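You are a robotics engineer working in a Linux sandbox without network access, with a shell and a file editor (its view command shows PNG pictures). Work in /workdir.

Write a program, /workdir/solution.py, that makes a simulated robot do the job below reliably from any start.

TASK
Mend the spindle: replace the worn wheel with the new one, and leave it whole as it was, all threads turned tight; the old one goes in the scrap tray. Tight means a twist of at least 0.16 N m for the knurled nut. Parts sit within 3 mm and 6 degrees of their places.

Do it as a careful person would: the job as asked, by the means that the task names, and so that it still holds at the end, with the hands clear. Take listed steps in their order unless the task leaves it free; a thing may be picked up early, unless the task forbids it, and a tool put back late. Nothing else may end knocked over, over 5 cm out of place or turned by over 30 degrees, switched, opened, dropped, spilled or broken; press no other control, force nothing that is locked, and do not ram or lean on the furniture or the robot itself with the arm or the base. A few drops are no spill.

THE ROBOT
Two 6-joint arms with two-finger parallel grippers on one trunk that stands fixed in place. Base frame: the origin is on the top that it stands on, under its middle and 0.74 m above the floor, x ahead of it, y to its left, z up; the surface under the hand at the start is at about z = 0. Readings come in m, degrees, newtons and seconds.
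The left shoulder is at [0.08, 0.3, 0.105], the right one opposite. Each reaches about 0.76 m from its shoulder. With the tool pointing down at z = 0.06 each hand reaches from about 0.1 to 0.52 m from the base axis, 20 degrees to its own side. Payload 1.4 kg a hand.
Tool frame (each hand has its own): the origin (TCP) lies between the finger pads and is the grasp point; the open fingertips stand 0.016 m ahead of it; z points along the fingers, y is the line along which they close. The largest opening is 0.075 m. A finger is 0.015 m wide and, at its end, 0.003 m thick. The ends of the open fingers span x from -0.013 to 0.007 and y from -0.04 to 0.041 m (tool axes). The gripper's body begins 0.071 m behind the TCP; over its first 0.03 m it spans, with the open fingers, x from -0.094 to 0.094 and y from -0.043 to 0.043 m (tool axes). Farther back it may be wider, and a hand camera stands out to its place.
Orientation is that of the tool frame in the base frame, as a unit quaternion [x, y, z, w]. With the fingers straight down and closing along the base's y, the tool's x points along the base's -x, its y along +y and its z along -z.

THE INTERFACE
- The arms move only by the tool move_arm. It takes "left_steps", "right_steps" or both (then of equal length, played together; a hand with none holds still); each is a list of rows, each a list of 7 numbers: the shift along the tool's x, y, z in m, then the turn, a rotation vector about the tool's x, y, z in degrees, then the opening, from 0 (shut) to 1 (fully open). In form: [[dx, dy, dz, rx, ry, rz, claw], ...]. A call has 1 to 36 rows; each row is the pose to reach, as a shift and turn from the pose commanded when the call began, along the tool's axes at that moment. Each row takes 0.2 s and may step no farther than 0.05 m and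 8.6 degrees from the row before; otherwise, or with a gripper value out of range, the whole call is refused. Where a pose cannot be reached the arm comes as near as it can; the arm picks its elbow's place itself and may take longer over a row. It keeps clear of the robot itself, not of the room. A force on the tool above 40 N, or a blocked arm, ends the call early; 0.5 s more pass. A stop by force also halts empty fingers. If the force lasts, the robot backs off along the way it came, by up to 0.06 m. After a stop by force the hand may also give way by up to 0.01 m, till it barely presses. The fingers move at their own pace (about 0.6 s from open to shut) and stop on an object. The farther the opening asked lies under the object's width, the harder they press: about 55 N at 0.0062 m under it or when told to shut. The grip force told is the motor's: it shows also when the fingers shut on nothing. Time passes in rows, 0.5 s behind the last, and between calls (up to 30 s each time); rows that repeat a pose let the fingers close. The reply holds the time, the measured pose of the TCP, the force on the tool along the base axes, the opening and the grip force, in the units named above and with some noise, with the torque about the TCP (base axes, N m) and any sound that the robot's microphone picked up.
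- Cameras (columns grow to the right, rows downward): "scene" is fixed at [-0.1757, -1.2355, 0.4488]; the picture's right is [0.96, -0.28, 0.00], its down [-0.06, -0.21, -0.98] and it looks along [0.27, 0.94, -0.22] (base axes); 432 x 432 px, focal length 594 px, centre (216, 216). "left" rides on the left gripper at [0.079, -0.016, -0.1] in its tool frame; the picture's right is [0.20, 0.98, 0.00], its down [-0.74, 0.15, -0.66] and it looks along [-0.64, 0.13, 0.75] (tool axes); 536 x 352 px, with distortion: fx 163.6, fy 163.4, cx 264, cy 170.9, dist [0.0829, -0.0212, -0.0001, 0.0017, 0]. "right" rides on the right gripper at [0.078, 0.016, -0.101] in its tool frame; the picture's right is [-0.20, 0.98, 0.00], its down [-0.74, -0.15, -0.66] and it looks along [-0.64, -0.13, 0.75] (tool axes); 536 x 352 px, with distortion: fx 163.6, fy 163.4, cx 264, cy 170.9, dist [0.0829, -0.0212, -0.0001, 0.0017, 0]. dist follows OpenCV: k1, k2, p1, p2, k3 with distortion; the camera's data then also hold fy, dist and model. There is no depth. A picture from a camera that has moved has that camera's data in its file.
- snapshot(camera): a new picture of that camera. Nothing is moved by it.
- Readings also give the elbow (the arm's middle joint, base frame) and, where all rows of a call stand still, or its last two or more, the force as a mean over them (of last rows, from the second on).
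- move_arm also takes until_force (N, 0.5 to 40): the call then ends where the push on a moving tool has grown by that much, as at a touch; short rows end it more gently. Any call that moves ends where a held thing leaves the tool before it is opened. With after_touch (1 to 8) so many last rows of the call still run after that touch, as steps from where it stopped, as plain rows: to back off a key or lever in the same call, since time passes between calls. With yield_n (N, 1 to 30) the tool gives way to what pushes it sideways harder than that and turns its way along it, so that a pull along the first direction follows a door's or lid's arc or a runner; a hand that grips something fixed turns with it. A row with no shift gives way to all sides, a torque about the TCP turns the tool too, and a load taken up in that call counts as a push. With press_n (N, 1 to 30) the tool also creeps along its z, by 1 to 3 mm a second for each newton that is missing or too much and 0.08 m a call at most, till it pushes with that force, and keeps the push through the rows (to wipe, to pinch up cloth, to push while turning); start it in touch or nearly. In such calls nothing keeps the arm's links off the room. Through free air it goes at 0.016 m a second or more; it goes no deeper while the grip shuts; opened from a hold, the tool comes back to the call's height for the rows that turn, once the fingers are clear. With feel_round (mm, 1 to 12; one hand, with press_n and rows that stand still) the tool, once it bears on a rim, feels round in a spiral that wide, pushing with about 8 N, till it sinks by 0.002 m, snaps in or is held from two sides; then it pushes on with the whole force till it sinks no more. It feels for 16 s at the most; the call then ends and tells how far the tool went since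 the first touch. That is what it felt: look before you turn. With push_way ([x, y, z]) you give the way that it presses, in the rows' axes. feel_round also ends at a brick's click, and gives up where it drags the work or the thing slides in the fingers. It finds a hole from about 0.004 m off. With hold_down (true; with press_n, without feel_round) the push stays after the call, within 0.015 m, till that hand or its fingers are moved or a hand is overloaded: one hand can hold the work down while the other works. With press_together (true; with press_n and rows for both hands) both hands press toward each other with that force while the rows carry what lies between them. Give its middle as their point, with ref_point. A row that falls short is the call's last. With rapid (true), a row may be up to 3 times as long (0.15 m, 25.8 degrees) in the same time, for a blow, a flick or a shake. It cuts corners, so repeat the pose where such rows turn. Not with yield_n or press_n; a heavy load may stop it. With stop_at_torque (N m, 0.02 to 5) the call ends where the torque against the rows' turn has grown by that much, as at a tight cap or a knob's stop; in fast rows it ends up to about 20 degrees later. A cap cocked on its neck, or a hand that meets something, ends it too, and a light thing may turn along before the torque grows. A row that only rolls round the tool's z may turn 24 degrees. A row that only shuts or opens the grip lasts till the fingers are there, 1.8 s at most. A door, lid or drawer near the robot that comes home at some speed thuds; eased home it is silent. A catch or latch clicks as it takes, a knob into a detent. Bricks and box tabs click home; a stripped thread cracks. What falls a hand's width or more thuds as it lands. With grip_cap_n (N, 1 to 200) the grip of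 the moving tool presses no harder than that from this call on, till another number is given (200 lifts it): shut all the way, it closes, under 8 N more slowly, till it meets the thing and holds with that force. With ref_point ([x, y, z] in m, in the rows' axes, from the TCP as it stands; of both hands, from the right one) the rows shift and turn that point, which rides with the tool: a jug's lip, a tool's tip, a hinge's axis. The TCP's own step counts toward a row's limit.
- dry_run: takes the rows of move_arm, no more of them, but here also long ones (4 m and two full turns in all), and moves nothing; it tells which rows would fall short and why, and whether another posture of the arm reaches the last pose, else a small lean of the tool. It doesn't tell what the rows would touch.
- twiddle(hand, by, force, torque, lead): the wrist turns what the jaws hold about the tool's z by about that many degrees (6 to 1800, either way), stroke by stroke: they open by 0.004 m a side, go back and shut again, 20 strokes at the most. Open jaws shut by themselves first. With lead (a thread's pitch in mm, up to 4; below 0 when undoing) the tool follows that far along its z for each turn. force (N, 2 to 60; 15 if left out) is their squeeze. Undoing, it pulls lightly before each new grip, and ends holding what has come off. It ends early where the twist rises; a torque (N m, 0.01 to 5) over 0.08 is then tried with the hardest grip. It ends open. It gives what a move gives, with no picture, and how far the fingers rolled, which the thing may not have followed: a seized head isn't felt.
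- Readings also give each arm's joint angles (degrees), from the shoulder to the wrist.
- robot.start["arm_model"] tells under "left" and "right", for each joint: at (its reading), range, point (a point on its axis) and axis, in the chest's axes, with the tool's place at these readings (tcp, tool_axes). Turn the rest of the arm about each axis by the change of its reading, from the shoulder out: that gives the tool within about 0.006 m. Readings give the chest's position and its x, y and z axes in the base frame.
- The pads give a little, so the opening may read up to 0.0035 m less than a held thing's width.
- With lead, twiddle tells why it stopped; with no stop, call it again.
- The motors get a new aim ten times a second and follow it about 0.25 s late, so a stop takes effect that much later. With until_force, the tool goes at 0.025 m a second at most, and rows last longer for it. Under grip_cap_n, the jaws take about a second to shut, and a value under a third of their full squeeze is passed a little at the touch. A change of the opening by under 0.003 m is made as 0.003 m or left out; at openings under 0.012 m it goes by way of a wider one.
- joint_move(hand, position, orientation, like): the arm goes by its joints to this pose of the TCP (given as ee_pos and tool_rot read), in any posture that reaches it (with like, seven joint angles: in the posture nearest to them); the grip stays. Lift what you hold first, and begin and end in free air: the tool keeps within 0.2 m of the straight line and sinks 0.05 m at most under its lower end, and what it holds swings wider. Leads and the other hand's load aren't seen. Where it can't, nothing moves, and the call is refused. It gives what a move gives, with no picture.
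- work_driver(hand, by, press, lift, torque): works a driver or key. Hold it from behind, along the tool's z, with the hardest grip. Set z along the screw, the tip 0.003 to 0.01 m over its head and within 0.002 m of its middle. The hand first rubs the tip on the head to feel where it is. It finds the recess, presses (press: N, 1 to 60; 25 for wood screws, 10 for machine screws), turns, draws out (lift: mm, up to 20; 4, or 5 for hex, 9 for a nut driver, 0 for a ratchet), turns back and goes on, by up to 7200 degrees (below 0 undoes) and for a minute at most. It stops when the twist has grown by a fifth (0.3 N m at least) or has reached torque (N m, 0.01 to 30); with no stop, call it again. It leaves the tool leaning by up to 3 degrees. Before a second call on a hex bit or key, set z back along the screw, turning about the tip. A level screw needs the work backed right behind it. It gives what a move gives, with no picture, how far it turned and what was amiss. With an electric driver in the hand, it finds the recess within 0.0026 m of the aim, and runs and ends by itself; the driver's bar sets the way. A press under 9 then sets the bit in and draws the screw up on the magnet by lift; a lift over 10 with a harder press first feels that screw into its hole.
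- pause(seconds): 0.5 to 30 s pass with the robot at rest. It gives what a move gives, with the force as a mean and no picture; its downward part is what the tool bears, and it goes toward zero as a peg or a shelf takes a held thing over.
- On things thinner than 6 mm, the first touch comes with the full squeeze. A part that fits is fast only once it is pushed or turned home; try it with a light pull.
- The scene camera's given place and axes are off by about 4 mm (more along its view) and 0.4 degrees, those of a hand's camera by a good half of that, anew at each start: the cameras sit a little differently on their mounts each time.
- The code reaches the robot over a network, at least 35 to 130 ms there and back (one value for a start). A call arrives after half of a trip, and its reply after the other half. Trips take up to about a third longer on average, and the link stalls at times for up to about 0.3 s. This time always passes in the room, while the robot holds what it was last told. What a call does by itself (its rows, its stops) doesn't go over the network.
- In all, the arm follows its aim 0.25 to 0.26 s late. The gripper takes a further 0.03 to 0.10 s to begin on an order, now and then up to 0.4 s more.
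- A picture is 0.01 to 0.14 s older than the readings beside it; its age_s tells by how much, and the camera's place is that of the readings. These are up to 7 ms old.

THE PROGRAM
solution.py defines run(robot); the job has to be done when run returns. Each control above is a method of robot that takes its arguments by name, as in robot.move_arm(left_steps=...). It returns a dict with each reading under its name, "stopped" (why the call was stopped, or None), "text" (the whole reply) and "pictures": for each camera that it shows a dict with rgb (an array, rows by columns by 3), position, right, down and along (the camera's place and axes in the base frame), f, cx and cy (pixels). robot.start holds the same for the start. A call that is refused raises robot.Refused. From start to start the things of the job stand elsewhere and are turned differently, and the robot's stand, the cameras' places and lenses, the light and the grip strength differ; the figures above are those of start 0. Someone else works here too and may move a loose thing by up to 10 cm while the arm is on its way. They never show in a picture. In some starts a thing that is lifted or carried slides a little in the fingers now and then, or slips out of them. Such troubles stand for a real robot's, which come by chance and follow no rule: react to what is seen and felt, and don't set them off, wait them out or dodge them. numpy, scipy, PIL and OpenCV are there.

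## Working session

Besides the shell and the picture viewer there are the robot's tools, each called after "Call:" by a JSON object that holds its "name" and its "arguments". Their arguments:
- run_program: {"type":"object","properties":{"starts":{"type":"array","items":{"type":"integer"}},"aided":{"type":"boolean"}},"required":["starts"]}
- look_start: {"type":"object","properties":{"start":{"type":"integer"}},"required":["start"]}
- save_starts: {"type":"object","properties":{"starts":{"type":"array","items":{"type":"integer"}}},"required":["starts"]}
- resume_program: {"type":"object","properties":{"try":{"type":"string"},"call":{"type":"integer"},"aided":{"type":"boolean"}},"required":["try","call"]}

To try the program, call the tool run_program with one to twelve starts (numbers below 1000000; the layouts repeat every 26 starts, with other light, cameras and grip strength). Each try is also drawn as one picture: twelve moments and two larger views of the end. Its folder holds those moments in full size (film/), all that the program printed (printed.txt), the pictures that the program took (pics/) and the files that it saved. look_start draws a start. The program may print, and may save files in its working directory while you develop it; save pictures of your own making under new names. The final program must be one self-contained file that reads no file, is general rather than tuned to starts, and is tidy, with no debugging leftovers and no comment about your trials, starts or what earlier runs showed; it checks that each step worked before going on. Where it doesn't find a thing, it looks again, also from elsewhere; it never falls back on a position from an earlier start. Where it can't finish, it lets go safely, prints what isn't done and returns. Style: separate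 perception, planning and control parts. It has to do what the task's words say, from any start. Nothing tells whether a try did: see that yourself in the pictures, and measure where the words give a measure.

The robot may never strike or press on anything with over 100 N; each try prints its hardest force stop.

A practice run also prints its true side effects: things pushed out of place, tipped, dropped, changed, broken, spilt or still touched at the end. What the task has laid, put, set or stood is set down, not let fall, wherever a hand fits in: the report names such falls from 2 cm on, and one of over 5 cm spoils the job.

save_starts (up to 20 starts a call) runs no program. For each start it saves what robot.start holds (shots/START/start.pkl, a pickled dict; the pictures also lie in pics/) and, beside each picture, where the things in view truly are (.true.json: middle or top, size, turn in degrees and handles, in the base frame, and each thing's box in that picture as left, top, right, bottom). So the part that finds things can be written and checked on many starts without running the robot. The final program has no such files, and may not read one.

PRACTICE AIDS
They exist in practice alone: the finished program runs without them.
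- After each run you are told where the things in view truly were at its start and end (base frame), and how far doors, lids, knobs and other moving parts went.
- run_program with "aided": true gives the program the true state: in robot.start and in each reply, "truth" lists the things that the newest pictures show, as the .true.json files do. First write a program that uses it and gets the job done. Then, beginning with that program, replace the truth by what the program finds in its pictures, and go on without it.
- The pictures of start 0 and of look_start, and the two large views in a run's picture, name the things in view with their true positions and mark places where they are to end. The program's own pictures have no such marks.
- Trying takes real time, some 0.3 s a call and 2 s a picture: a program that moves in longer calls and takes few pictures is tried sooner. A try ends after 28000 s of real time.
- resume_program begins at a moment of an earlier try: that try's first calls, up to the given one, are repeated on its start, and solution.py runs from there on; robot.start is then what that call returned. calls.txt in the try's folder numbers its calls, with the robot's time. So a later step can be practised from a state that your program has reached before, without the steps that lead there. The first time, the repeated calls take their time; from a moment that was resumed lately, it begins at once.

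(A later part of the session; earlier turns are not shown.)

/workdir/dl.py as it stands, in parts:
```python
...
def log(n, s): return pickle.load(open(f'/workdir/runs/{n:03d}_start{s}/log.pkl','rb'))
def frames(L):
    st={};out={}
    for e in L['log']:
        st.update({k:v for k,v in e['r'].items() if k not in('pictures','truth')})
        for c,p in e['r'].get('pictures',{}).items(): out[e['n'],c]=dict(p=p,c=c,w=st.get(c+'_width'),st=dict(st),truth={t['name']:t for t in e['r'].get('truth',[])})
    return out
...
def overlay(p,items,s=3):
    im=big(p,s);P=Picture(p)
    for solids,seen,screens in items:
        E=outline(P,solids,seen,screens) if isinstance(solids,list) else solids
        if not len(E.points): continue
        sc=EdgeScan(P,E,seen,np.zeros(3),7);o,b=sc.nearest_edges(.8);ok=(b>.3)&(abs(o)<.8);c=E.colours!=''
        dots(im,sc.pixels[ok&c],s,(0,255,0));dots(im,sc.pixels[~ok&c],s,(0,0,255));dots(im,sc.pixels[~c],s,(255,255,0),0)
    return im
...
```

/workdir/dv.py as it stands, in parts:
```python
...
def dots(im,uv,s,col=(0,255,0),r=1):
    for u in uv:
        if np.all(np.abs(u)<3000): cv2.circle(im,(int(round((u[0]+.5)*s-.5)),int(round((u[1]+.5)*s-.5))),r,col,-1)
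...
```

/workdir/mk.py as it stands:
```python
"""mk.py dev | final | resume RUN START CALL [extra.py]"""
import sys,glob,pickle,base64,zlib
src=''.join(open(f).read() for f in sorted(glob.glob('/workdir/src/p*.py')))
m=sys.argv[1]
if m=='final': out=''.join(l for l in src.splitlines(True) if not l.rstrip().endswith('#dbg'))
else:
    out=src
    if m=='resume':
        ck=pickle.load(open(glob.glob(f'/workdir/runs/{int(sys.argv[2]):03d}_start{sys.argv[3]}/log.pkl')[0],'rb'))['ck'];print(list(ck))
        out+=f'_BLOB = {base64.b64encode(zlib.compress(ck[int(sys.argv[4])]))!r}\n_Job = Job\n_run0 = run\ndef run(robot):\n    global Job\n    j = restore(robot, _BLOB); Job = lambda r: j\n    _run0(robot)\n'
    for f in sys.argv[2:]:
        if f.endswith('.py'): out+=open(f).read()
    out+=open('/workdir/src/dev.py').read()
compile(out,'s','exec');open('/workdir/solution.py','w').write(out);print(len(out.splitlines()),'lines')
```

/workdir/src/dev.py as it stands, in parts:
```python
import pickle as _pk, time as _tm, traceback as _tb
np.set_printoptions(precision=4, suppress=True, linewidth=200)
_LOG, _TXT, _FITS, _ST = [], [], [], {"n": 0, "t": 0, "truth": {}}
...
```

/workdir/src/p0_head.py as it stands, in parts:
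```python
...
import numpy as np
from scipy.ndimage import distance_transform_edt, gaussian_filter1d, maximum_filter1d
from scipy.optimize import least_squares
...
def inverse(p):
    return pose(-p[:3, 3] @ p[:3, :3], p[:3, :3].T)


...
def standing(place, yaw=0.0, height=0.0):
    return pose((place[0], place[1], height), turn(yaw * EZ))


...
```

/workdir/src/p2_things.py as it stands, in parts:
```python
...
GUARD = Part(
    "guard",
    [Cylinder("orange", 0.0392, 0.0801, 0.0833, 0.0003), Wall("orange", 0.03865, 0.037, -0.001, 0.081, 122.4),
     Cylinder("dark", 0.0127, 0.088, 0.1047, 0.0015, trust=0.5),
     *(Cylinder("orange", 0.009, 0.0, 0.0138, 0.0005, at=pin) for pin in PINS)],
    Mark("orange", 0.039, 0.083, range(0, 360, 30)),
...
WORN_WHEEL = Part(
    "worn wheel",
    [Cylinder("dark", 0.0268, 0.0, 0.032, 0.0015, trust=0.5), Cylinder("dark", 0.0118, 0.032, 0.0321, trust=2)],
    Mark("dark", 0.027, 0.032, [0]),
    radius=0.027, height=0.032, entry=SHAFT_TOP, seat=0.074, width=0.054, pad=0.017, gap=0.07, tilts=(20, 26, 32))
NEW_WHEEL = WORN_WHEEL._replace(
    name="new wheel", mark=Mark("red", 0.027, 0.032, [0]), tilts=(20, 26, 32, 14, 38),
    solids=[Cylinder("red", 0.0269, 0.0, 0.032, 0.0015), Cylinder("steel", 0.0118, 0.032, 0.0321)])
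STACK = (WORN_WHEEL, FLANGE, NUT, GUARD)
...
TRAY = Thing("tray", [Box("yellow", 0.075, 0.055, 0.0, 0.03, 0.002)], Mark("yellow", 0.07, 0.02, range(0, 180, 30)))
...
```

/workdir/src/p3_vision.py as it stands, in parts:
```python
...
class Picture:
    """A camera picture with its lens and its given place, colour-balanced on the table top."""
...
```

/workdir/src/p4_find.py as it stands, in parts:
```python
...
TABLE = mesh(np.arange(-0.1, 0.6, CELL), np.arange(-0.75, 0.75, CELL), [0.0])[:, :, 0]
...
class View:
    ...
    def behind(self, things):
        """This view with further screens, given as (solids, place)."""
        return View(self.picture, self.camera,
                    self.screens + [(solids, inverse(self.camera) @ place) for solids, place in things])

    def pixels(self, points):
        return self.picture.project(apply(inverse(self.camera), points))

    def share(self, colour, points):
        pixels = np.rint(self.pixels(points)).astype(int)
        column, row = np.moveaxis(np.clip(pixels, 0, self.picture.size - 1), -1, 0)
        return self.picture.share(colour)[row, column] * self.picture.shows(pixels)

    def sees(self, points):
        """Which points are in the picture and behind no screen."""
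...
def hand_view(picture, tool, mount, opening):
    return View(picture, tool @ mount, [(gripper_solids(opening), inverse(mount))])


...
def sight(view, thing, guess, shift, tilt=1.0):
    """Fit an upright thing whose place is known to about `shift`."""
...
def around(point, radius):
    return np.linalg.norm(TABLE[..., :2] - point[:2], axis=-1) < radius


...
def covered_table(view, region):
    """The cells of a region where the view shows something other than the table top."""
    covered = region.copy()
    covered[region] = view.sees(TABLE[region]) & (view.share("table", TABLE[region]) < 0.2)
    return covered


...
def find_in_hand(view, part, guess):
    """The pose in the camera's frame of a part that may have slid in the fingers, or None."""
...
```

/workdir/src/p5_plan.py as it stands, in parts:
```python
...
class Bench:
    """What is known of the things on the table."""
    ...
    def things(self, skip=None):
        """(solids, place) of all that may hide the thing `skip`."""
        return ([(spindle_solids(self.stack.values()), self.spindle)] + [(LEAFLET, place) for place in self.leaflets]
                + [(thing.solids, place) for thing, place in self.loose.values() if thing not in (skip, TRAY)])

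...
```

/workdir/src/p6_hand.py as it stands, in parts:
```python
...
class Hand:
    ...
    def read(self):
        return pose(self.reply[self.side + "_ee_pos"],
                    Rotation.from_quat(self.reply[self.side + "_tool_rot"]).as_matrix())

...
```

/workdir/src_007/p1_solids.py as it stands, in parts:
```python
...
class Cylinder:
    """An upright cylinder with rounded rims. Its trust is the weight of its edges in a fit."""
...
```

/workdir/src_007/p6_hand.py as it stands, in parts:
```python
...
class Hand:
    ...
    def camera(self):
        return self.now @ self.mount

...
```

```bash
cd /workdir && cat runs/008_start1/notes.txt | cut -c1-260; cat runs/008_start13/notes.txt | cut -c1-260
```

```text
[2 4s]   route right 2 0.025 [0.119 0.11 ] [-45. -19.  95.  84.   0.   0.]
[3 6s]   route left 2 0.025 [0.119 0.11 ] [ 45. -19.  95.  84.   0.   0.]
[5 9s]   route left 2 0.025 [0.11 0.11] [  0. -19.  95.  84.   0.   0.]
[7 12s]   route left 2 0.025 [0.11  0.107] [-30. -22. 103.  85.   0.   0.]
[9 15s]   route left 2 0.025 [0.107 0.105] [-75. -23.  96.  86.   0.   0.]
[11 17s]   route left 2 0.025 [0.105 0.104] [-55. -24.  84.  84.   0.   0.]
[13 20s] survey left [ 0.0781 -0.0191 -0.1001] 3 [212.3 -74.2  -1.3] z[0. 0.] yaw 0.4
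[13 20s]   route left 2 0.025 [0.104 0.11 ] [ 45. -19.  95.  84.   0.   0.]
[15 26s]   route right 2 0.025 [0.11 0.11] [  0. -19.  95.  84.   0.   0.]
[17 29s]   route right 2 0.025 [0.11  0.107] [ 30. -22. 103.  85.   0.   0.]
[19 32s]   route right 2 0.025 [0.107 0.105] [ 75. -23.  96.  86.   0.   0.]
[21 34s]   route right 2 0.025 [0.105 0.104] [ 55. -24.  84.  84.   0.  -0.]
[23 36s] survey right [ 0.0811  0.0186 -0.1022] 3 [204.8 -68.6  -0. ] z[0. 0.] yaw -0.1
[23 36s]   arm [0.0581 0.3035 0.1063] [-0.3  1.  -0.7 -0.8 -0.4 -2. ]
[23 36s]   arm [ 0.0649 -0.3035  0.105 ] [ 0.3  0.7 -0.4  0.3  0.2  1.6]
[23 36s] spindle [208.6 -71.4   0. ] z[0. 0.] yaw 0.2 T[0.2, -0.07] foot 0.064 yaw -90 tilt 0 leaflets ['[325.8   0.6   0. ] z[0. 0.] yaw 0.6', '[ 386.7 -824.4    0. ] z[0. 0.] yaw 1.6', '[395.1 823.2   0. ] z[0. 0.] yaw 3.5'] T[0.419, -0.002] foot 0.0 yaw -90
[24 36s]   find tray [('[202.  187.8   0. ] z[0. 0.] yaw 78.9', np.float64(0.98), 125), ('[206.6 183.3   0. ] z[0. 0.] yaw 79.0', np.float64(0.91), 86)] T[0.197, 0.185] foot 0.0 yaw -101 tilt 0
[24 36s]   find new wheel [('[ 297.3 -292.1    0. ] z[0. 0.] yaw 0.0', np.float64(1.0), 93), ('[ 300.9 -289.9    0. ] z[0. 0.] yaw -0.0', np.float64(1.0), 87)] T[0.294, -0.287] foot 0.0 yaw -103 tilt 0
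[24 36s] STEP guard table
[24 36s]   route left 2 0.025 [0.112 0.111] [ 45. -19.  96.  83.   0.   0.]
[25 47s]   route right 2 0.025 [0.105 0.034] [ 58. -11.  97.  70.  -0.   0.]
[27 50s]     spindle 0.84 255
[27 50s]   fix [ 1.3 -1.5 -1.4] [-0.1 -0.2 -0.2]
[29 51s]     spindle 0.78 291
[29 51s]   fix [-0.4  0.  -0.2] [-0.1 -0.1  0.2]
[34 58s]     in hand [(np.float64(0.75), 194)]
[34 58s]   took right 0.0248 [40.3 -0.9 94.4] z[-24.2   0.6] yaw -119.0 T[0.198, -0.072] foot 0.147 yaw -90 tilt 1
[34 58s]   route right 4 0.025 [0.013 0.038] [-12.   8.  93.  54.   0.   1.]
[36 63s]     in hand [(np.float64(0.88), 226)]
[36 63s]   park [ 430. -380.    0.] z[0. 0.] yaw -71.8 8
[36 63s]   route right 2 0.025 [0.035 0.038] [-35. -18. 117.  56.  -0.   2.]
[38 66s]     in hand [(np.float64(0.83), 214)]
[38 66s]   park [ 270. -450.    0.] z[0. 0.] yaw -95.3 9
[38 66s]   route right 2 0.025 [0.037 0.038] [-1.  9. 92. 54. -0.  2.]
[40 70s]     in hand [(np.float64(0.89), 230)]
[40 70s]   park [ 440. -310.    0.] z[0. 0.] yaw -61.0 7
[40 70s] TROUBLE there is no free spot for the guard
[41 71s] STEP guard table
[41 71s]   route right 2 0.025 [0.049 0.038] [-30. -37. 126.  68. -11.  25.]
[43 75s]     in hand [(np.float64(0.88), 227)]
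[43 75s]   park [ 200. -400.    0.] z[0. 0.] yaw -115.2 9
[43 75s]   route right 2 0.025 [0.036 0.038] [ 0. 44. 41. 70. -0.  2.]
[45 79s]     in hand [(np.float64(0.86), 219)]
[45 79s]   park [ 570. -300.    0.] z[0. 0.] yaw -59.6 7
[45 79s] TROUBLE there is no free spot for the guard
[46 81s] STEP guard table
[46 81s] TROUBLE there is no free spot for the guard
[47 82s] STEP guard table
[47 82s] TROUBLE there is no free spot for the guard
[48 83s] STEP guard table
[48 83s] TROUBLE there is no free spot for the guard
[49 84s] STEP guard table
[51 86s]   route right 2 0.025 [0.048 0.11 ] [-45. -19.  95.  83.   0.   0.]
[52 91s] real 137
[2 4s]   route right 2 0.025 [0.119 0.11 ] [-45. -19.  95.  84.   0.   0.]
[3 6s]   route left 2 0.025 [0.119 0.11 ] [ 45. -19.  95.  84.   0.   0.]
[5 9s]   route left 2 0.025 [0.11 0.11] [  0. -19.  95.  84.   0.   0.]
[7 12s]   route left 2 0.025 [0.109 0.106] [-30. -22. 103.  85.   0.   0.]
[9 14s]   route left 2 0.025 [0.107 0.105] [-75. -23.  96.  86.   0.   0.]
[11 17s]   route left 2 0.025 [0.105 0.104] [-55. -24.  84.  84.   0.   0.]
[13 19s] survey left [ 0.082  -0.016  -0.1036] 2 [ 198.1 -175.9   -0.9] z[0. 0.] yaw 1.5
[13 19s]   route left 2 0.025 [0.104 0.11 ] [ 45. -19.  95.  84.   0.   0.]
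[15 26s]   route right 2 0.025 [0.11 0.11] [  0. -19.  95.  84.   0.   0.]
[17 28s]   route right 2 0.025 [0.109 0.106] [ 30. -22. 103.  85.   0.   0.]
[19 30s]   route right 2 0.025 [0.107 0.105] [ 75. -23.  96.  86.   0.   0.]
[21 33s]   route right 2 0.025 [0.105 0.104] [ 55. -24.  84.  84.   0.  -0.]
[23 35s] survey right [ 0.078   0.0192 -0.1013] 2 [ 210.3 -165.8    0.8] z[0. 0.] yaw -0.1
[23 35s]   arm [0.0727 0.307  0.1058] [-0.8  0.1  1.4  3.1  1.2  0.5]
[23 35s]   arm [ 0.0558 -0.307   0.1041] [ 0.8 -0.2 -0.7 -1.9  1.3  2.1]
[23 35s] spindle [ 204.2 -170.8    0. ] z[0. 0.] yaw 0.7 T[0.2, -0.17] foot 0.064 yaw -90 tilt 0 leaflets ['[391.3 -80.8   0. ] z[0. 0.] yaw 3.2', '[370.7 751.4   0. ] z[0. 0.] yaw 1.4'] T[0.484, -0.078] foot 0.0 yaw -88 tilt 0
[24 35s]   find tray [('[172.4 139.5   0. ] z[0. 0.] yaw 101.4', np.float64(0.92), 143), ('[178.  132.6   0. ] z[0. 0.] yaw 101.7', np.float64(0.93), 117)] T[0.176, 0.129] foot 0.0 yaw -78 tilt 0
[24 35s]   find new wheel [('[ 255.8 -339.3    0. ] z[0. 0.] yaw -0.0', np.float64(1.0), 91), ('[ 255.7 -339.2    0. ] z[0. 0.] yaw -0.0', np.float64(1.0), 76)] T[0.249, -0.339] foot 0.0 yaw -159 tilt 0
[24 35s] STEP guard table
[24 35s]   route left 2 0.025 [0.11 0.11] [ 45. -19.  95.  83.   0.   0.]
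[25 48s]   route right 2 0.025 [0.103 0.034] [ 43. -35. 114.  67.   0.   0.]
[27 50s]     spindle 0.76 231
[27 50s]   fix [-0.7  0.1 -0.4] [-0.1 -0.1  0. ]
[29 52s]     spindle 0.75 302
[29 52s]   fix [-0.6 -0.  -0.2] [-0.  0.  0.]
[34 58s]     in hand [(np.float64(0.87), 239)]
[34 58s]   took right 0.0248 [54.9 -0.3 86.4] z[-33.2   0.2] yaw -132.1 T[0.198, -0.171] foot 0.145 yaw -90 tilt 1
[34 58s]   route right 3 0.025 [0.01  0.038] [-21.  -5. 110.  40.   2.  -2.]
[36 62s]     in hand [(np.float64(0.89), 249)]
[36 62s]   park [ 390. -430.    0.] z[0. 0.] yaw -60.3 9
[36 62s]   route right 2 0.025 [0.037 0.038] [-45. -24. 123.  45.   1.  -2.]
[38 65s]     in hand [(np.float64(0.89), 246)]
[38 65s]   park [ 250. -500.    0.] z[0. 0.] yaw -84.8 7
[38 65s]   route right 2 0.025 [0.036 0.038] [-76. -19. 121.  43.   1.  -2.]
[40 68s]     in hand [(np.float64(0.88), 242)]
[40 68s]   park [ 130. -590.    0.] z[0. 0.] yaw -115.2 2
[45 73s]   down -0.005 [ 128.1 -585.4    1.7] z[ 0.2 -0.4] yaw -115.0 [-0.2, 2.3, 6.9]
[49 76s]   look at guard [ 128.5 -585.3    0.8] z[0. 0.] yaw -115.1 0.83 207 T[0.117, -0.582] foot 0.0 yaw 154 tilt 0
[49 76s] STEP nut table
[49 76s]   route right 3 0.025 [0.025 0.03 ] [ 42. -16. 105.  79.   0.   0.]
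[51 81s]     spindle 0.79 250
[51 81s]   fix [ 0.3  0.1 -0. ] [ 0.1 -0.1 -0.2]
[53 83s]     spindle 0.89 310
[53 83s]   fix [-0.   0.1 -0.5] [-0.1 -0.1  0. ]
[55 86s]     spindle 0.94 278
[55 86s]   fix [-1.   0.7  0.2] [-0.   0.1 -0.1]
[55 86s]     on spindle nut 0.94 74 [ -0.1   0.2 120.9] z[-0.9  0.4] yaw 0.0 T[0.2, -0.17] foot 0.12 yaw -90 tilt 0
[72 126s]     spindle 0.94 276
[72 126s]   fix [-0.2 -0.3  0.3] [ 0.  -0.2  0.1]
[72 126s]     on spindle nut 0.9 78 [ -0.2   0.1 122.9] z[-1.1  0.4] yaw 0.0 T[0.2, -0.17] foot 0.122 yaw 24 tilt 0
[89 167s]     spindle 0.94 271
[89 167s]   fix [0.5 0.1 0. ] [ 0.   0.2 -0.1]
[89 167s]     on spindle nut 0.87 81 [ -0.2   0.1 125. ] z[-0.6  0.4] yaw -0.0 T[0.2, -0.17] foot 0.124 yaw 142 tilt 0
[106 209s]     spindle 0.94 273
[106 209s]   fix [-0.3  0.3  0.1] [-0.  -0.1  0.1]
[106 209s]     on spindle nut 0.8 78 [ -0.3   0.2 126.8] z[-1.2  1. ] yaw 0.0 T[0.2, -0.17] foot 0.126 yaw -100 tilt 0
[113 226s]   pull 13 0.0002
[119 238s]   pull 14 0.0001
[125 250s]   pull 15 0.0002
[129 256s]     spindle 0.95 274
[129 256s]   fix [-0.1 -0.1 -0.1] [0.  0.1 0.1]
[129 256s]     on spindle nut 0.85 84 [ -0.2   0.2 128.8] z[-1.3  0.9] yaw 0.0 T[0.2, -0.17] foot 0.128 yaw 20 tilt 0
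[132 262s]   pull 16 0.0002
[138 274s]   pull 17 0.0003
[144 285s]   pull 18 0.0065
[146 286s]     in hand [(np.float64(0.68), 48), (np.float64(0.66), 47)]
[146 286s]   took right 0.0325 [-0.5 -0.1 18.2] z[-12.4   0.5] yaw -180.0 T[0.199, -0.17] foot 0.149 yaw 19 tilt 1
[146 286s]   route right 3 0.025 [0.013 0.04 ] [-14.  10. 108.  49.   1.  -0.]
[148 292s]     in hand [(np.float64(0.92), 58)]
[148 292s]   park [ 370. -380.    0.] z[0. 0.] yaw -13.2 0
[153 296s]   down -0.005 [ 370.5 -380.7    0.6] z[-0.4 -0.1] yaw -13.2 [0.5, 0.2, 3.8]
[157 300s]   look at nut [ 368.8 -380.7    0.4] z[0. 0.] yaw -13.2 0.95 81 T[0.362, -0.383] foot 0.0 yaw -93 tilt 0
[157 300s] STEP flange table
[157 300s]   route right 3 0.025 [0.027 0.027] [ 42. -21. 111.  74.   0.   0.]
[159 304s]     spindle 0.85 257
[159 304s]   fix [ 0.7 -0.7  0. ] [ 0.2 -0.1 -0.1]
[161 305s]     spindle 0.87 269
[161 305s]   fix [-0.5 -0.2 -0.4] [-0.1  0.1  0.1]
[166 310s]     in hand [(np.float64(0.52), 42), (np.float64(0.52), 42)]
[166 310s]   took right 0.0245 [ 2.2 -0.2 23.7] z[-16.4   0.3] yaw 180.0 T[0.199, -0.17] foot 0.146 yaw -88 tilt 1
[166 310s]   route right 3 0.025 [0.012 0.04 ] [-37.  -9. 126.  46.   0.  -0.]
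[168 315s]     in hand [(np.float64(0.94), 68)]
[168 315s]   park [ 260. -460.    0.] z[0. 0.] yaw -36.9 1
[174 320s]   down -0.008 [ 259.6 -459.3   -0.7] z[0.  0.2] yaw -36.8 [-0.2, 0.2, 8.8]
[178 324s]   look at flange [ 259.1 -459.    -0.1] z[0. 0.] yaw -36.8 1.0 89 T[0.25, -0.458] foot 0.0 yaw -168 tilt 0
[178 324s] STEP worn wheel tray
[178 324s]   route right 3 0.025 [0.036 0.035] [ 42. -24. 113.  71.   0.   0.]
[180 328s]     spindle 0.83 208
[180 328s]   fix [ 0.8 -0.9  0.2] [0.  0.1 0. ]
[182 331s]     spindle 0.84 262
[182 331s]   fix [-0.3 -0.1 -0.9] [-0.1  0.2 -0.1]
[185 335s]     in hand [(np.float64(0.9), 84)]
[185 335s]   took right 0.0527 [ 3.7  0.1 23.6] z[-19.5  -0.3] yaw -180.0 T[0.198, -0.17] foot 0.149 yaw -89 tilt 0
[185 335s]   route right 3 0.025 [0.014 0.029] [75. 33. 71. 56. -0.  0.]
[187 340s]     in hand [(np.float64(0.73), 67)]
[187 340s]   look at tray [176.1 130.5   0.8] z[0. 0.] yaw 103.0 0.71 108 T[0.176, 0.129] foot 0.0 yaw -78 tilt 0
[191 344s]   down -0.002 [174.2 131.2   8. ] z[-0.  -0.1] yaw 75.0 [0.1, 0.7, 2.0]
[195 347s]   look at worn wheel [173.3 133.3   6.1] z[0. 0.] yaw 75.0 0.49 58 T[0.175, 0.131] foot 0.004 yaw -55 tilt 0
[195 347s]   find worn wheel [] T[0.175, 0.131] foot 0.004 yaw -55 tilt 0
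[195 347s] TROUBLE the worn wheel is not where it was
[195 347s] STEP worn wheel tray
[195 347s]   route right 2 0.025 [0.033 0.109] [-45. -19.  95.  84.   0.   0.]
[196 354s]   route left 2 0.025 [0.11  0.106] [ 85. -23.  96.  85.   0.   0.]
[198 356s]   find worn wheel [] T[0.175, 0.131] foot 0.004 yaw -55 tilt 0
[198 356s]   route left 2 0.025 [0.106 0.11 ] [ 45. -19.  95.  83.   0.   0.]
[200 359s]   find worn wheel [] T[0.175, 0.131] foot 0.004 yaw -55 tilt 0
[200 359s]   route left 2 0.025 [0.11  0.107] [ 25. -22. 103.  85.   0.   0.]
[202 361s]   find worn wheel [] T[0.175, 0.131] foot 0.004 yaw -55 tilt 0
[202 361s]   route left 2 0.025 [0.107 0.11 ] [  0. -19.  95.  83.   0.   0.]
[204 363s]   find worn wheel [] T[0.175, 0.131] foot 0.004 yaw -55 tilt 0
[204 363s]   route left 2 0.025 [0.11  0.107] [-30. -22. 103.  85.   0.   0.]
[206 366s]   find worn wheel [('[172.4 141.5   0. ] z[0. 0.] yaw 0.0', np.float64(0.6), 45)] T[0.175, 0.131] foot 0.004 yaw -55 tilt 0
[206 366s]   route left 2 0.025 [0.107 0.11 ] [ 45. -19.  95.  83.   0.   0.]
[207 370s]   route right 2 0.025 [0.109 0.018] [75. 34. 74. 52.  0.  0.]
[209 377s]   look at worn wheel [173.  133.3   6.1] z[0. 0.] yaw -0.0 0.51 65 T[0.175, 0.131] foot 0.004 yaw -55 tilt 0
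[209 377s]   find worn wheel [] T[0.175, 0.131] foot 0.004 yaw -55 tilt 0
[209 377s] TROUBLE the worn wheel is not where it was
[210 378s] STEP worn wheel tray
[210 378s]   route right 2 0.025 [0.027 0.109] [-45. -19.  95.  84.   0.   0.]
[211 385s]   route left 2 0.025 [0.111 0.106] [ 85. -23.  96.  85.   0.   0.]
[213 387s]   find worn wheel [] T[0.175, 0.131] foot 0.004 yaw -55 tilt 0
[213 387s]   route left 2 0.025 [0.106 0.11 ] [ 45. -19.  95.  83.   0.   0.]
[215 390s]   find worn wheel [] T[0.175, 0.131] foot 0.004 yaw -55 tilt 0
[215 390s]   route left 2 0.025 [0.11  0.107] [ 25. -22. 103.  85.   0.   0.]
[217 391s]   find worn wheel [] T[0.175, 0.131] foot 0.004 yaw -55 tilt 0
[217 391s]   route left 2 0.025 [0.107 0.11 ] [  0. -19.  95.  83.   0.   0.]
[219 394s]   find worn wheel [] T[0.175, 0.131] foot 0.004 yaw -55 tilt 0
[219 394s]   route left 2 0.025 [0.11  0.107] [-30. -22. 103.  85.   0.   0.]
[221 396s]   find worn wheel [] T[0.175, 0.131] foot 0.004 yaw -55 tilt 0
[221 396s]   route left 2 0.025 [0.107 0.105] [-55. -24.  85.  84.   0.   0.]
[223 398s]   find worn wheel [] T[0.175, 0.131] foot 0.004 yaw -55 tilt 0
[223 398s]   route left 2 0.025 [0.105 0.107] [-60. -22. 103.  85.   0.   0.]
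[225 400s]   find worn wheel [] T[0.175, 0.131] foot 0.004 yaw -55 tilt 0
[225 400s]   route left 2 0.025 [0.107 0.106] [-75. -23.  96.  85.   0.   0.]
[227 403s]   find worn wheel [('[177.5 135.    0. ] z[0. 0.] yaw 0.0', np.float64(0.61), 43)] T[0.175, 0.131] foot 0.004 yaw -55 tilt 0
[227 403s]   route left 2 0.025 [0.106 0.11 ] [ 45. -19.  95.  83.   0.   0.]
[228 408s]   route right 2 0.025 [0.109 0.018] [75. 33. 76. 51.  0.  0.]
[230 415s]   look at worn wheel [173.2 133.5   6.1] z[0. 0.] yaw -0.0 0.49 62 T[0.175, 0.131] foot 0.004 yaw -55 tilt 0
[230 415s]   find worn wheel [] T[0.175, 0.131] foot 0.004 yaw -55 tilt 0
[230 415s] TROUBLE the worn wheel is not where it was
[231 416s] STEP worn wheel tray
[231 416s]   route right 2 0.025 [0.025 0.109] [-45. -19.  95.  84.   0.   0.]
[232 423s]   route left 2 0.025 [0.11  0.106] [ 85. -23.  96.  85.   0.   0.]
[234 425s]   find worn wheel [] T[0.175, 0.131] foot 0.004 yaw -55 tilt 0
[234 425s]   route left 2 0.025 [0.106 0.11 ] [ 45. -19.  95.  83.   0.   0.]
[236 428s]   find worn wheel [] T[0.175, 0.131] foot 0.004 yaw -55 tilt 0
[236 428s]   route left 2 0.025 [0.11  0.107] [ 25. -22. 103.  85.   0.   0.]
[238 430s]   find worn wheel [] T[0.175, 0.131] foot 0.004 yaw -55 tilt 0
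[238 430s]   route left 2 0.025 [0.107 0.11 ] [  0. -19.  95.  83.   0.   0.]
[240 432s]   find worn wheel [] T[0.175, 0.131] foot 0.004 yaw -55 tilt 0
[240 432s]   route left 2 0.025 [0.11  0.107] [-30. -22. 103.  85.   0.   0.]
[242 434s]   find worn wheel [] T[0.175, 0.131] foot 0.004 yaw -55 tilt 0
[242 434s]   route left 2 0.025 [0.107 0.105] [-55. -24.  85.  84.   0.   0.]
[244 437s]   find worn wheel [] T[0.175, 0.131] foot 0.004 yaw -55 tilt 0
[244 437s]   route left 2 0.025 [0.105 0.107] [-60. -22. 103.  85.   0.   0.]
[246 439s]   find worn wheel [('[175.7 137.9   0. ] z[0. 0.] yaw 0.0', np.float64(0.63), 47)] T[0.175, 0.131] foot 0.004 yaw -55 tilt 0
[246 439s]   route left 2 0.025 [0.107 0.11 ] [ 45. -19.  95.  83.   0.   0.]
[247 444s]   route right 2 0.025 [0.109 0.018] [75. 33. 75. 52.  0.  0.]
[249 450s]   look at worn wheel [173.  133.2   6.1] z[0. 0.] yaw -0.0 0.5 64 T[0.175, 0.131] foot 0.004 yaw -55 tilt 0
[249 450s]   find worn wheel [] T[0.175, 0.131] foot 0.004 yaw -55 tilt 0
[249 450s] TROUBLE the worn wheel is not where it was
[250 452s] STEP worn wheel tray
[250 452s]   route right 2 0.025 [0.026 0.109] [-45. -19.  95.  84.   0.   0.]
[251 458s]   route left 2 0.025 [0.11  0.106] [ 85. -23.  96.  85.   0.   0.]
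[253 461s]   find worn wheel [] T[0.175, 0.131] foot 0.004 yaw -55 tilt 0
[253 461s]   route left 2 0.025 [0.106 0.11 ] [ 45. -19.  95.  83.   0.   0.]
[255 464s]   find worn wheel [] T[0.175, 0.131] foot 0.004 yaw -55 tilt 0
[255 464s]   route left 2 0.025 [0.111 0.107] [ 25. -22. 103.  85.   0.   0.]
[257 465s]   find worn wheel [] T[0.175, 0.131] foot 0.004 yaw -55 tilt 0
[257 465s]   route left 2 0.025 [0.107 0.11 ] [  0. -19.  95.  83.   0.   0.]
[259 468s]   find worn wheel [] T[0.175, 0.131] foot 0.004 yaw -55 tilt 0
[259 468s]   route left 2 0.025 [0.11  0.107] [-30. -22. 103.  85.   0.   0.]
[261 470s]   find worn wheel [] T[0.175, 0.131] foot 0.004 yaw -55 tilt 0
[261 470s]   route left 2 0.025 [0.107 0.105] [-55. -24.  85.  84.   0.   0.]
[263 472s]   find worn wheel [] T[0.175, 0.131] foot 0.004 yaw -55 tilt 0
[263 472s]   route left 2 0.025 [0.105 0.107] [-60. -22. 103.  85.   0.   0.]
[265 475s]   find worn wheel [('[175.8 137.5   0. ] z[0. 0.] yaw 0.0', np.float64(0.6), 45)] T[0.175, 0.131] foot 0.004 yaw -55 tilt 0
[265 475s]   route left 2 0.025 [0.107 0.11 ] [ 45. -19.  95.  83.   0.   0.]
[266 480s]   route right 2 0.025 [0.108 0.018] [75. 33. 75. 52.  0.  0.]
[268 486s]   look at worn wheel [173.4 133.2   6.1] z[0. 0.] yaw 0.0 0.5 64 T[0.175, 0.131] foot 0.004 yaw -55 tilt 0
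[268 486s]   find worn wheel [] T[0.175, 0.131] foot 0.004 yaw -55 tilt 0
[268 486s] TROUBLE the worn wheel is not where it was
[269 488s] STEP worn wheel tray
[269 488s]   route right 2 0.025 [0.027 0.109] [-45. -19.  95.  84.   0.   0.]
[270 494s]   route left 2 0.025 [0.11  0.106] [ 85. -23.  96.  85.   0.   0.]
[272 497s]   find worn wheel [] T[0.175, 0.131] foot 0.004 yaw -55 tilt 0
[272 497s]   route left 2 0.025 [0.106 0.11 ] [ 45. -19.  95.  83.   0.   0.]
[274 499s]   find worn wheel [] T[0.175, 0.131] foot 0.004 yaw -55 tilt 0
[274 499s]   route left 2 0.025 [0.11  0.107] [ 25. -22. 103.  85.   0.   0.]
[276 501s]   find worn wheel [] T[0.175, 0.131] foot 0.004 yaw -55 tilt 0
[276 501s]   route left 2 0.025 [0.107 0.11 ] [  0. -19.  95.  83.   0.   0.]
[278 503s]   find worn wheel [] T[0.175, 0.131] foot 0.004 yaw -55 tilt 0
[278 503s]   route left 2 0.025 [0.11  0.107] [-30. -22. 103.  85.   0.   0.]
[280 506s]   find worn wheel [] T[0.175, 0.131] foot 0.004 yaw -55 tilt 0
[280 506s]   route left 2 0.025 [0.108 0.105] [-55. -24.  85.  84.   0.   0.]
[282 508s]   find worn wheel [] T[0.175, 0.131] foot 0.004 yaw -55 tilt 0
[282 508s]   route left 2 0.025 [0.105 0.107] [-60. -22. 103.  85.   0.   0.]
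[284 511s]   find worn wheel [('[175.7 137.8   0. ] z[0. 0.] yaw 0.0', np.float64(0.61), 46)] T[0.175, 0.131] foot 0.004 yaw -55 tilt 0
[284 511s]   route left 2 0.025 [0.107 0.11 ] [ 45. -19.  95.  83.   0.   0.]
[285 516s]   route right 2 0.025 [0.108 0.018] [75. 33. 75. 52.  0.  0.]
[287 523s]   look at worn wheel [173.2 133.4   6. ] z[0. 0.] yaw 0.0 0.51 65 T[0.175, 0.131] foot 0.004 yaw -55 tilt 0
[287 523s]   find worn wheel [] T[0.175, 0.131] foot 0.004 yaw -55 tilt 0
[288 524s]   route right 2 0.025 [0.027 0.109] [-45. -19.  95.  84.   0.   0.]
[289 531s] real 728
```

View /workdir/runs/008_start13/film.png

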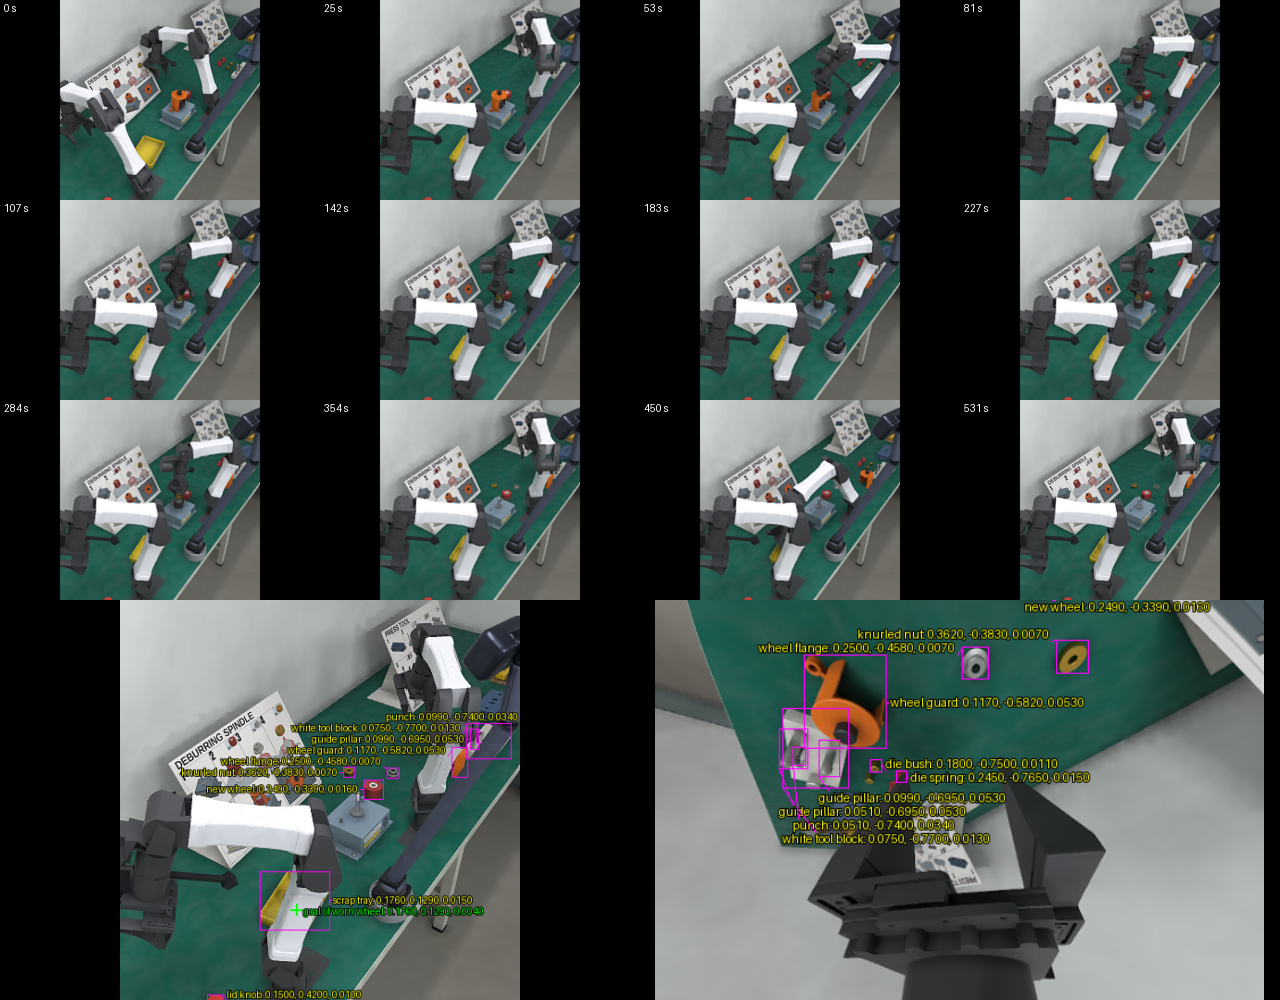

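```bash
cd /workdir && cat mont.py dv.py | head -60; cat >> dl.py <<'EOF'
NAMES={t.name:t for t in (*STACK,NEW_WHEEL,TRAY)}
class Run:
    def __init__(s,n,st):
        s.L=log(n,st);s.F=frames(s.L);s.V={v['id'][0]:v for v in s.L['views']}
    def p(s,k): return s.F[s.V[k]['id']]['p']
    def truth(s,k): return s.F[s.V[k]['id']]['truth']
    def view(s,k):
        v=s.V[k];return hand_view(Picture(s.p(k)),v['camera']@inverse(v['mount']),v['mount'],v['width'])
    def bench(s,k):
        v=s.V[k];b=Bench();b.spindle=v['spindle'];b.leaflets=v['leaflets'];b.stack={n:(NAMES[n],h) for n,h in v['stack'].items()};b.loose={n:(NAMES[n],h) for n,h in v['loose'].items()};return b
EOF
cat > a1.py <<'EOF'
from dl import *
R=Run(8,13);ims=[]
for k,spot in((36,[.39,-.43,0]),(38,[.25,-.5,0])):
    v=R.view(k);V=R.V[k];seen=find_in_hand(v,GUARD,inverse(V['mount'])@V['held'])
    im=overlay(R.p(k),[(GUARD.solids,seen,v.screens)],2)
    v2=v.behind([(GUARD.solids,v.camera@seen)]);reg=around(np.array(spot),.074);t=covered_table(v2,reg)
    dots(im,v.pixels(TABLE[reg][v2.sees(TABLE[reg])]),2,(255,255,255));dots(im,v.pixels(TABLE[t]),2,(255,0,255),3);ims.append(im)
for k in (195,206):
    v=R.view(k);b=R.bench(k);v=v.behind(b.things(WORN_WHEEL));s=sight(v,WORN_WHEEL,standing([.173,.136],0,.004),.006);print(s.support,s.count)
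    ims.append(overlay(R.p(k),[(WORN_WHEEL.solids,s.seen,v.screens)],2))
cv2.imwrite('v/a.png',np.vstack([np.hstack(ims[:2]),np.hstack(ims[2:])]))
EOF
OMP_NUM_THREADS=1 python3 a1.py
```

```text
import sys,cv2,numpy as np
def mont(files,out,cols=4,scale=1,labels=None):
    ims=[cv2.imread(f) if isinstance(f,str) else f for f in files]
    ims=[cv2.resize(i,None,fx=scale,fy=scale,interpolation=cv2.INTER_CUBIC if scale>1 else cv2.INTER_AREA) for i in ims]
    h=max(i.shape[0] for i in ims);w=max(i.shape[1] for i in ims)
    rows=(len(ims)+cols-1)//cols
    M=np.zeros((rows*h,cols*w,3),np.uint8)
    for k,i in enumerate(ims):
        i=i.copy()
        cv2.putText(i,str(labels[k] if labels else k),(3,14),0,.5,(0,255,255),1)
        M[k//cols*h:k//cols*h+i.shape[0],k%cols*w:k%cols*w+i.shape[1]]=i
    cv2.imwrite(out,M)
if __name__=='__main__':
    import os
    mont(sys.argv[4:],sys.argv[1],int(sys.argv[2]),float(sys.argv[3]),[os.path.basename(f) for f in sys.argv[4:]])
import numpy as np,cv2,pickle,glob
from mont import mont
exec(open('/workdir/src/base0.py').read())
def load(n): return pickle.load(open(glob.glob(f'/workdir/runs/{n:03d}_*/log.pkl')[0],'rb'))
def pics(L): return [(e,c,p) for e in L for c,p in e['r'].get('pictures',{}).items()]
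def camRT(p):
    R=np.array([p['right'],p['down'],p['along']]).T;u,_,v=np.linalg.svd(R);return u@v,np.array(p['position'])
def proj(p,X,RT=None):
    R,t=RT or camRT(p);c=(np.asarray(X,float)-t)@R;x=c[...,0]/c[...,2];y=c[...,1]/c[...,2]
    if 'dist' in p:
        k1,k2,p1,p2,k3=p['dist'];r=x*x+y*y;g=1+k1*r+k2*r*r+k3*r**3
        x,y=x*g+2*p1*x*y+p2*(r+2*x*x),y*g+p1*(r+2*y*y)+2*p2*x*y
    return np.stack([p['f']*x+p['cx'],p.get('fy',p['f'])*y+p['cy']],-1)
def circ(c,r,n=60): a=np.linspace(0,2*np.pi,n);return np.array(c)+r*np.c_[np.cos(a),np.sin(a),0*a]
def big(p,s): return cv2.resize(np.ascontiguousarray(p['rgb'][...,::-1]),None,fx=s,fy=s,interpolation=cv2.INTER_CUBIC)
def dots(im,uv,s,col=(0,255,0),r=1):
    for u in uv:
        if np.all(np.abs(u)<3000): cv2.circle(im,(int(round((u[0]+.5)*s-.5)),int(round((u[1]+.5)*s-.5))),r,col,-1)
def rect(p,c,z,half=.12,res=.0005,RT=None,grid=.02):
    g=np.arange(-half,half,res);X,Y=np.meshgrid(-g,-g,indexing='ij')
    uv=proj(p,np.stack([X+c[0],Y+c[1],0*X+z],-1),RT).astype(np.float32)
    im=cv2.remap(np.ascontiguousarray(p['rgb'][...,::-1]),uv[...,0],uv[...,1],cv2.INTER_CUBIC)
    for x in np.arange(-10,11)*grid:
        for y in np.arange(-10,11)*grid: cv2.circle(im,(int(round((half-y)/res)),int(round((half-x)/res))),1 if x or y else 3,(0,255,255),-1)
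    return im
def start(s): return pickle.load(open(f'/workdir/shots/{s}/start.pkl','rb'))
import json
def truth(s):
    T={}
    for c in ['scene','left','right']:
        for t in json.load(open(f'/workdir/shots/{s%26}/pics/000_{c}.true.json'))['things']: T[t['name']]=t
    return T
def rays(p,uv):
    K=np.array([[p['f'],0,p['cx']],[0,p.get('fy',p['f']),p['cy']],[0,0,1]])
    x=cv2.undistortPointsIter(np.array(uv,float).reshape(-1,1,2),K,np.array(p.get('dist',[0]*5),float),None,None,(3,50,1e-8)).reshape(-1,2)
    return np.c_[x,np.ones(len(x))]
0.5 59
0.6 45
```

View /workdir/v/a.png

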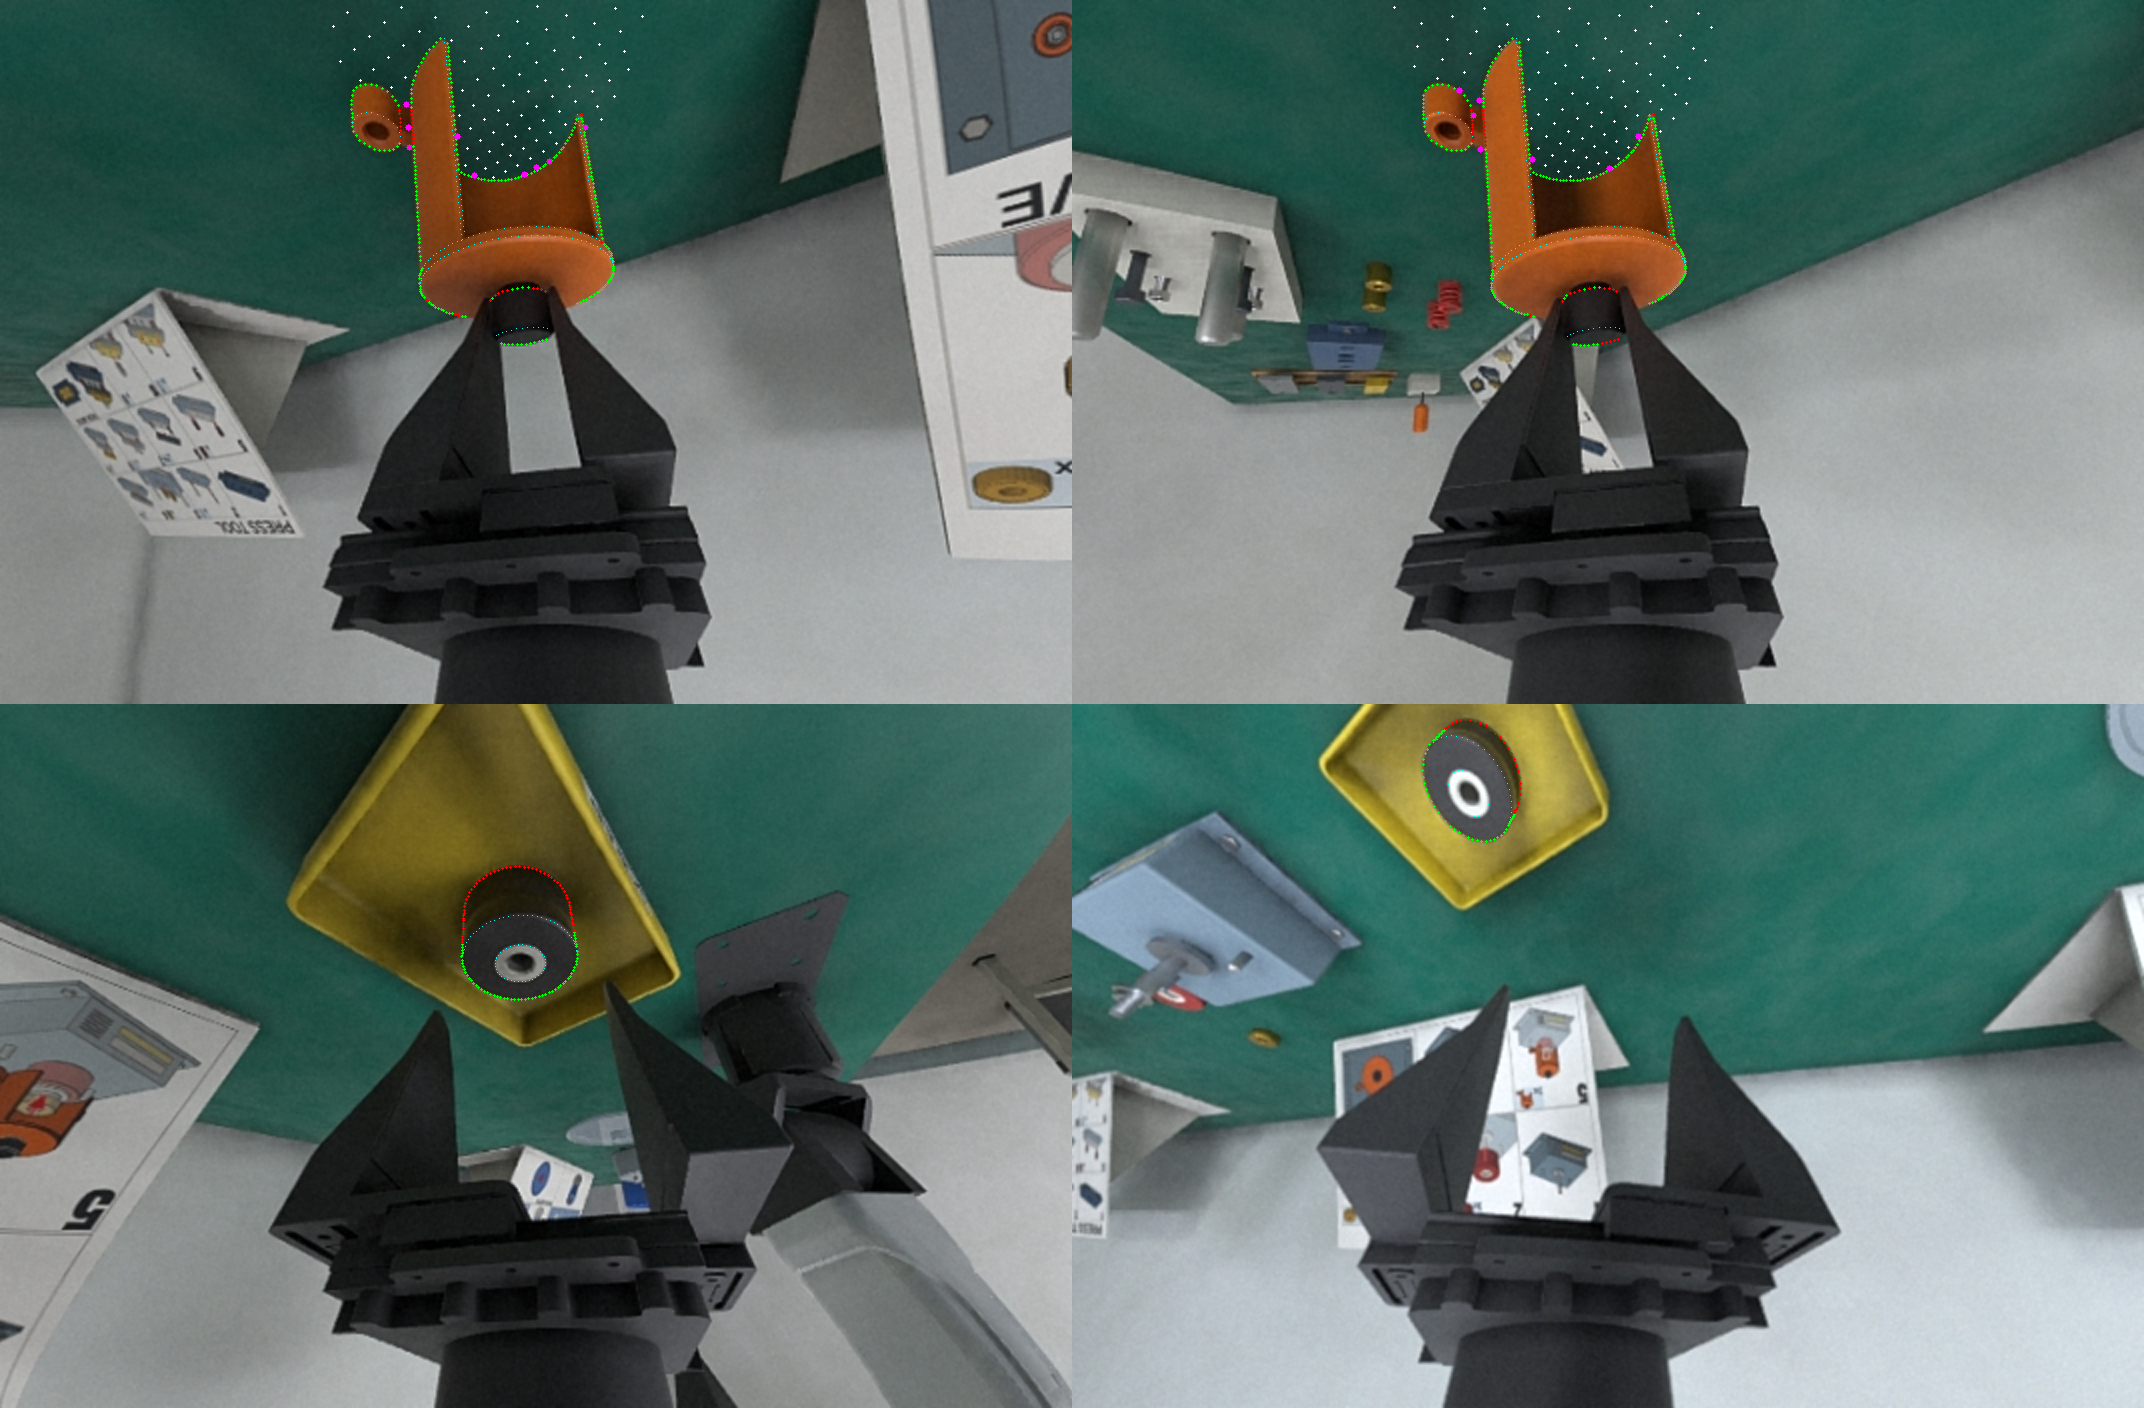

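```bash
cd /workdir && python3 - <<'EOF'
import re
def sub(f,a,b):
    s=open(f).read();assert s.count(a)==1,(f,a,s.count(a));open(f,'w').write(s.replace(a,b))
sub('src/p4_find.py','''    covered = region.copy()
    covered[region] = view.sees(TABLE[region]) & (view.share("table", TABLE[region]) < 0.2)
    return covered
''','''    return region & binary_erosion(view.sees(TABLE), np.ones((3, 3))) & (view.share("table", TABLE) < 0.2)
''')
sub('src/p0_head.py','import distance_transform_edt','import binary_erosion, distance_transform_edt')
sub('src/p2_things.py','''    [Cylinder("dark", 0.0268, 0.0, 0.032, 0.0015, trust=0.5), Cylinder("dark", 0.0118, 0.032, 0.0321, trust=2)],''','''    [Cylinder("dark", 0.0268, 0.0, 0.03, 0.0015, trust=0.2), Cylinder("dark", 0.0268, 0.028, 0.032, 0.0015),
     Cylinder("dark", 0.0118, 0.032, 0.0321, trust=2)],''')
sub('src/dev.py','np.set_printoptions(precision=4, suppress=True, linewidth=200)','np.set_printoptions(precision=4, suppress=True, linewidth=200, legacy="1.25")')
EOF
cat > ed.py <<'EOF'
def sub(f,a,b):
    f='/workdir/src/'+[x for x in __import__('os').listdir('/workdir/src') if x.startswith(f)][0]
    s=open(f).read();assert s.count(a)==1,(f,a,s.count(a));open(f,'w').write(s.replace(a,b))
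EOF
OMP_NUM_THREADS=1 python3 a1.py; python3 mk.py dev
```

```text
0.8405797101449275 58
0.9047619047619045 72
1758 lines
```

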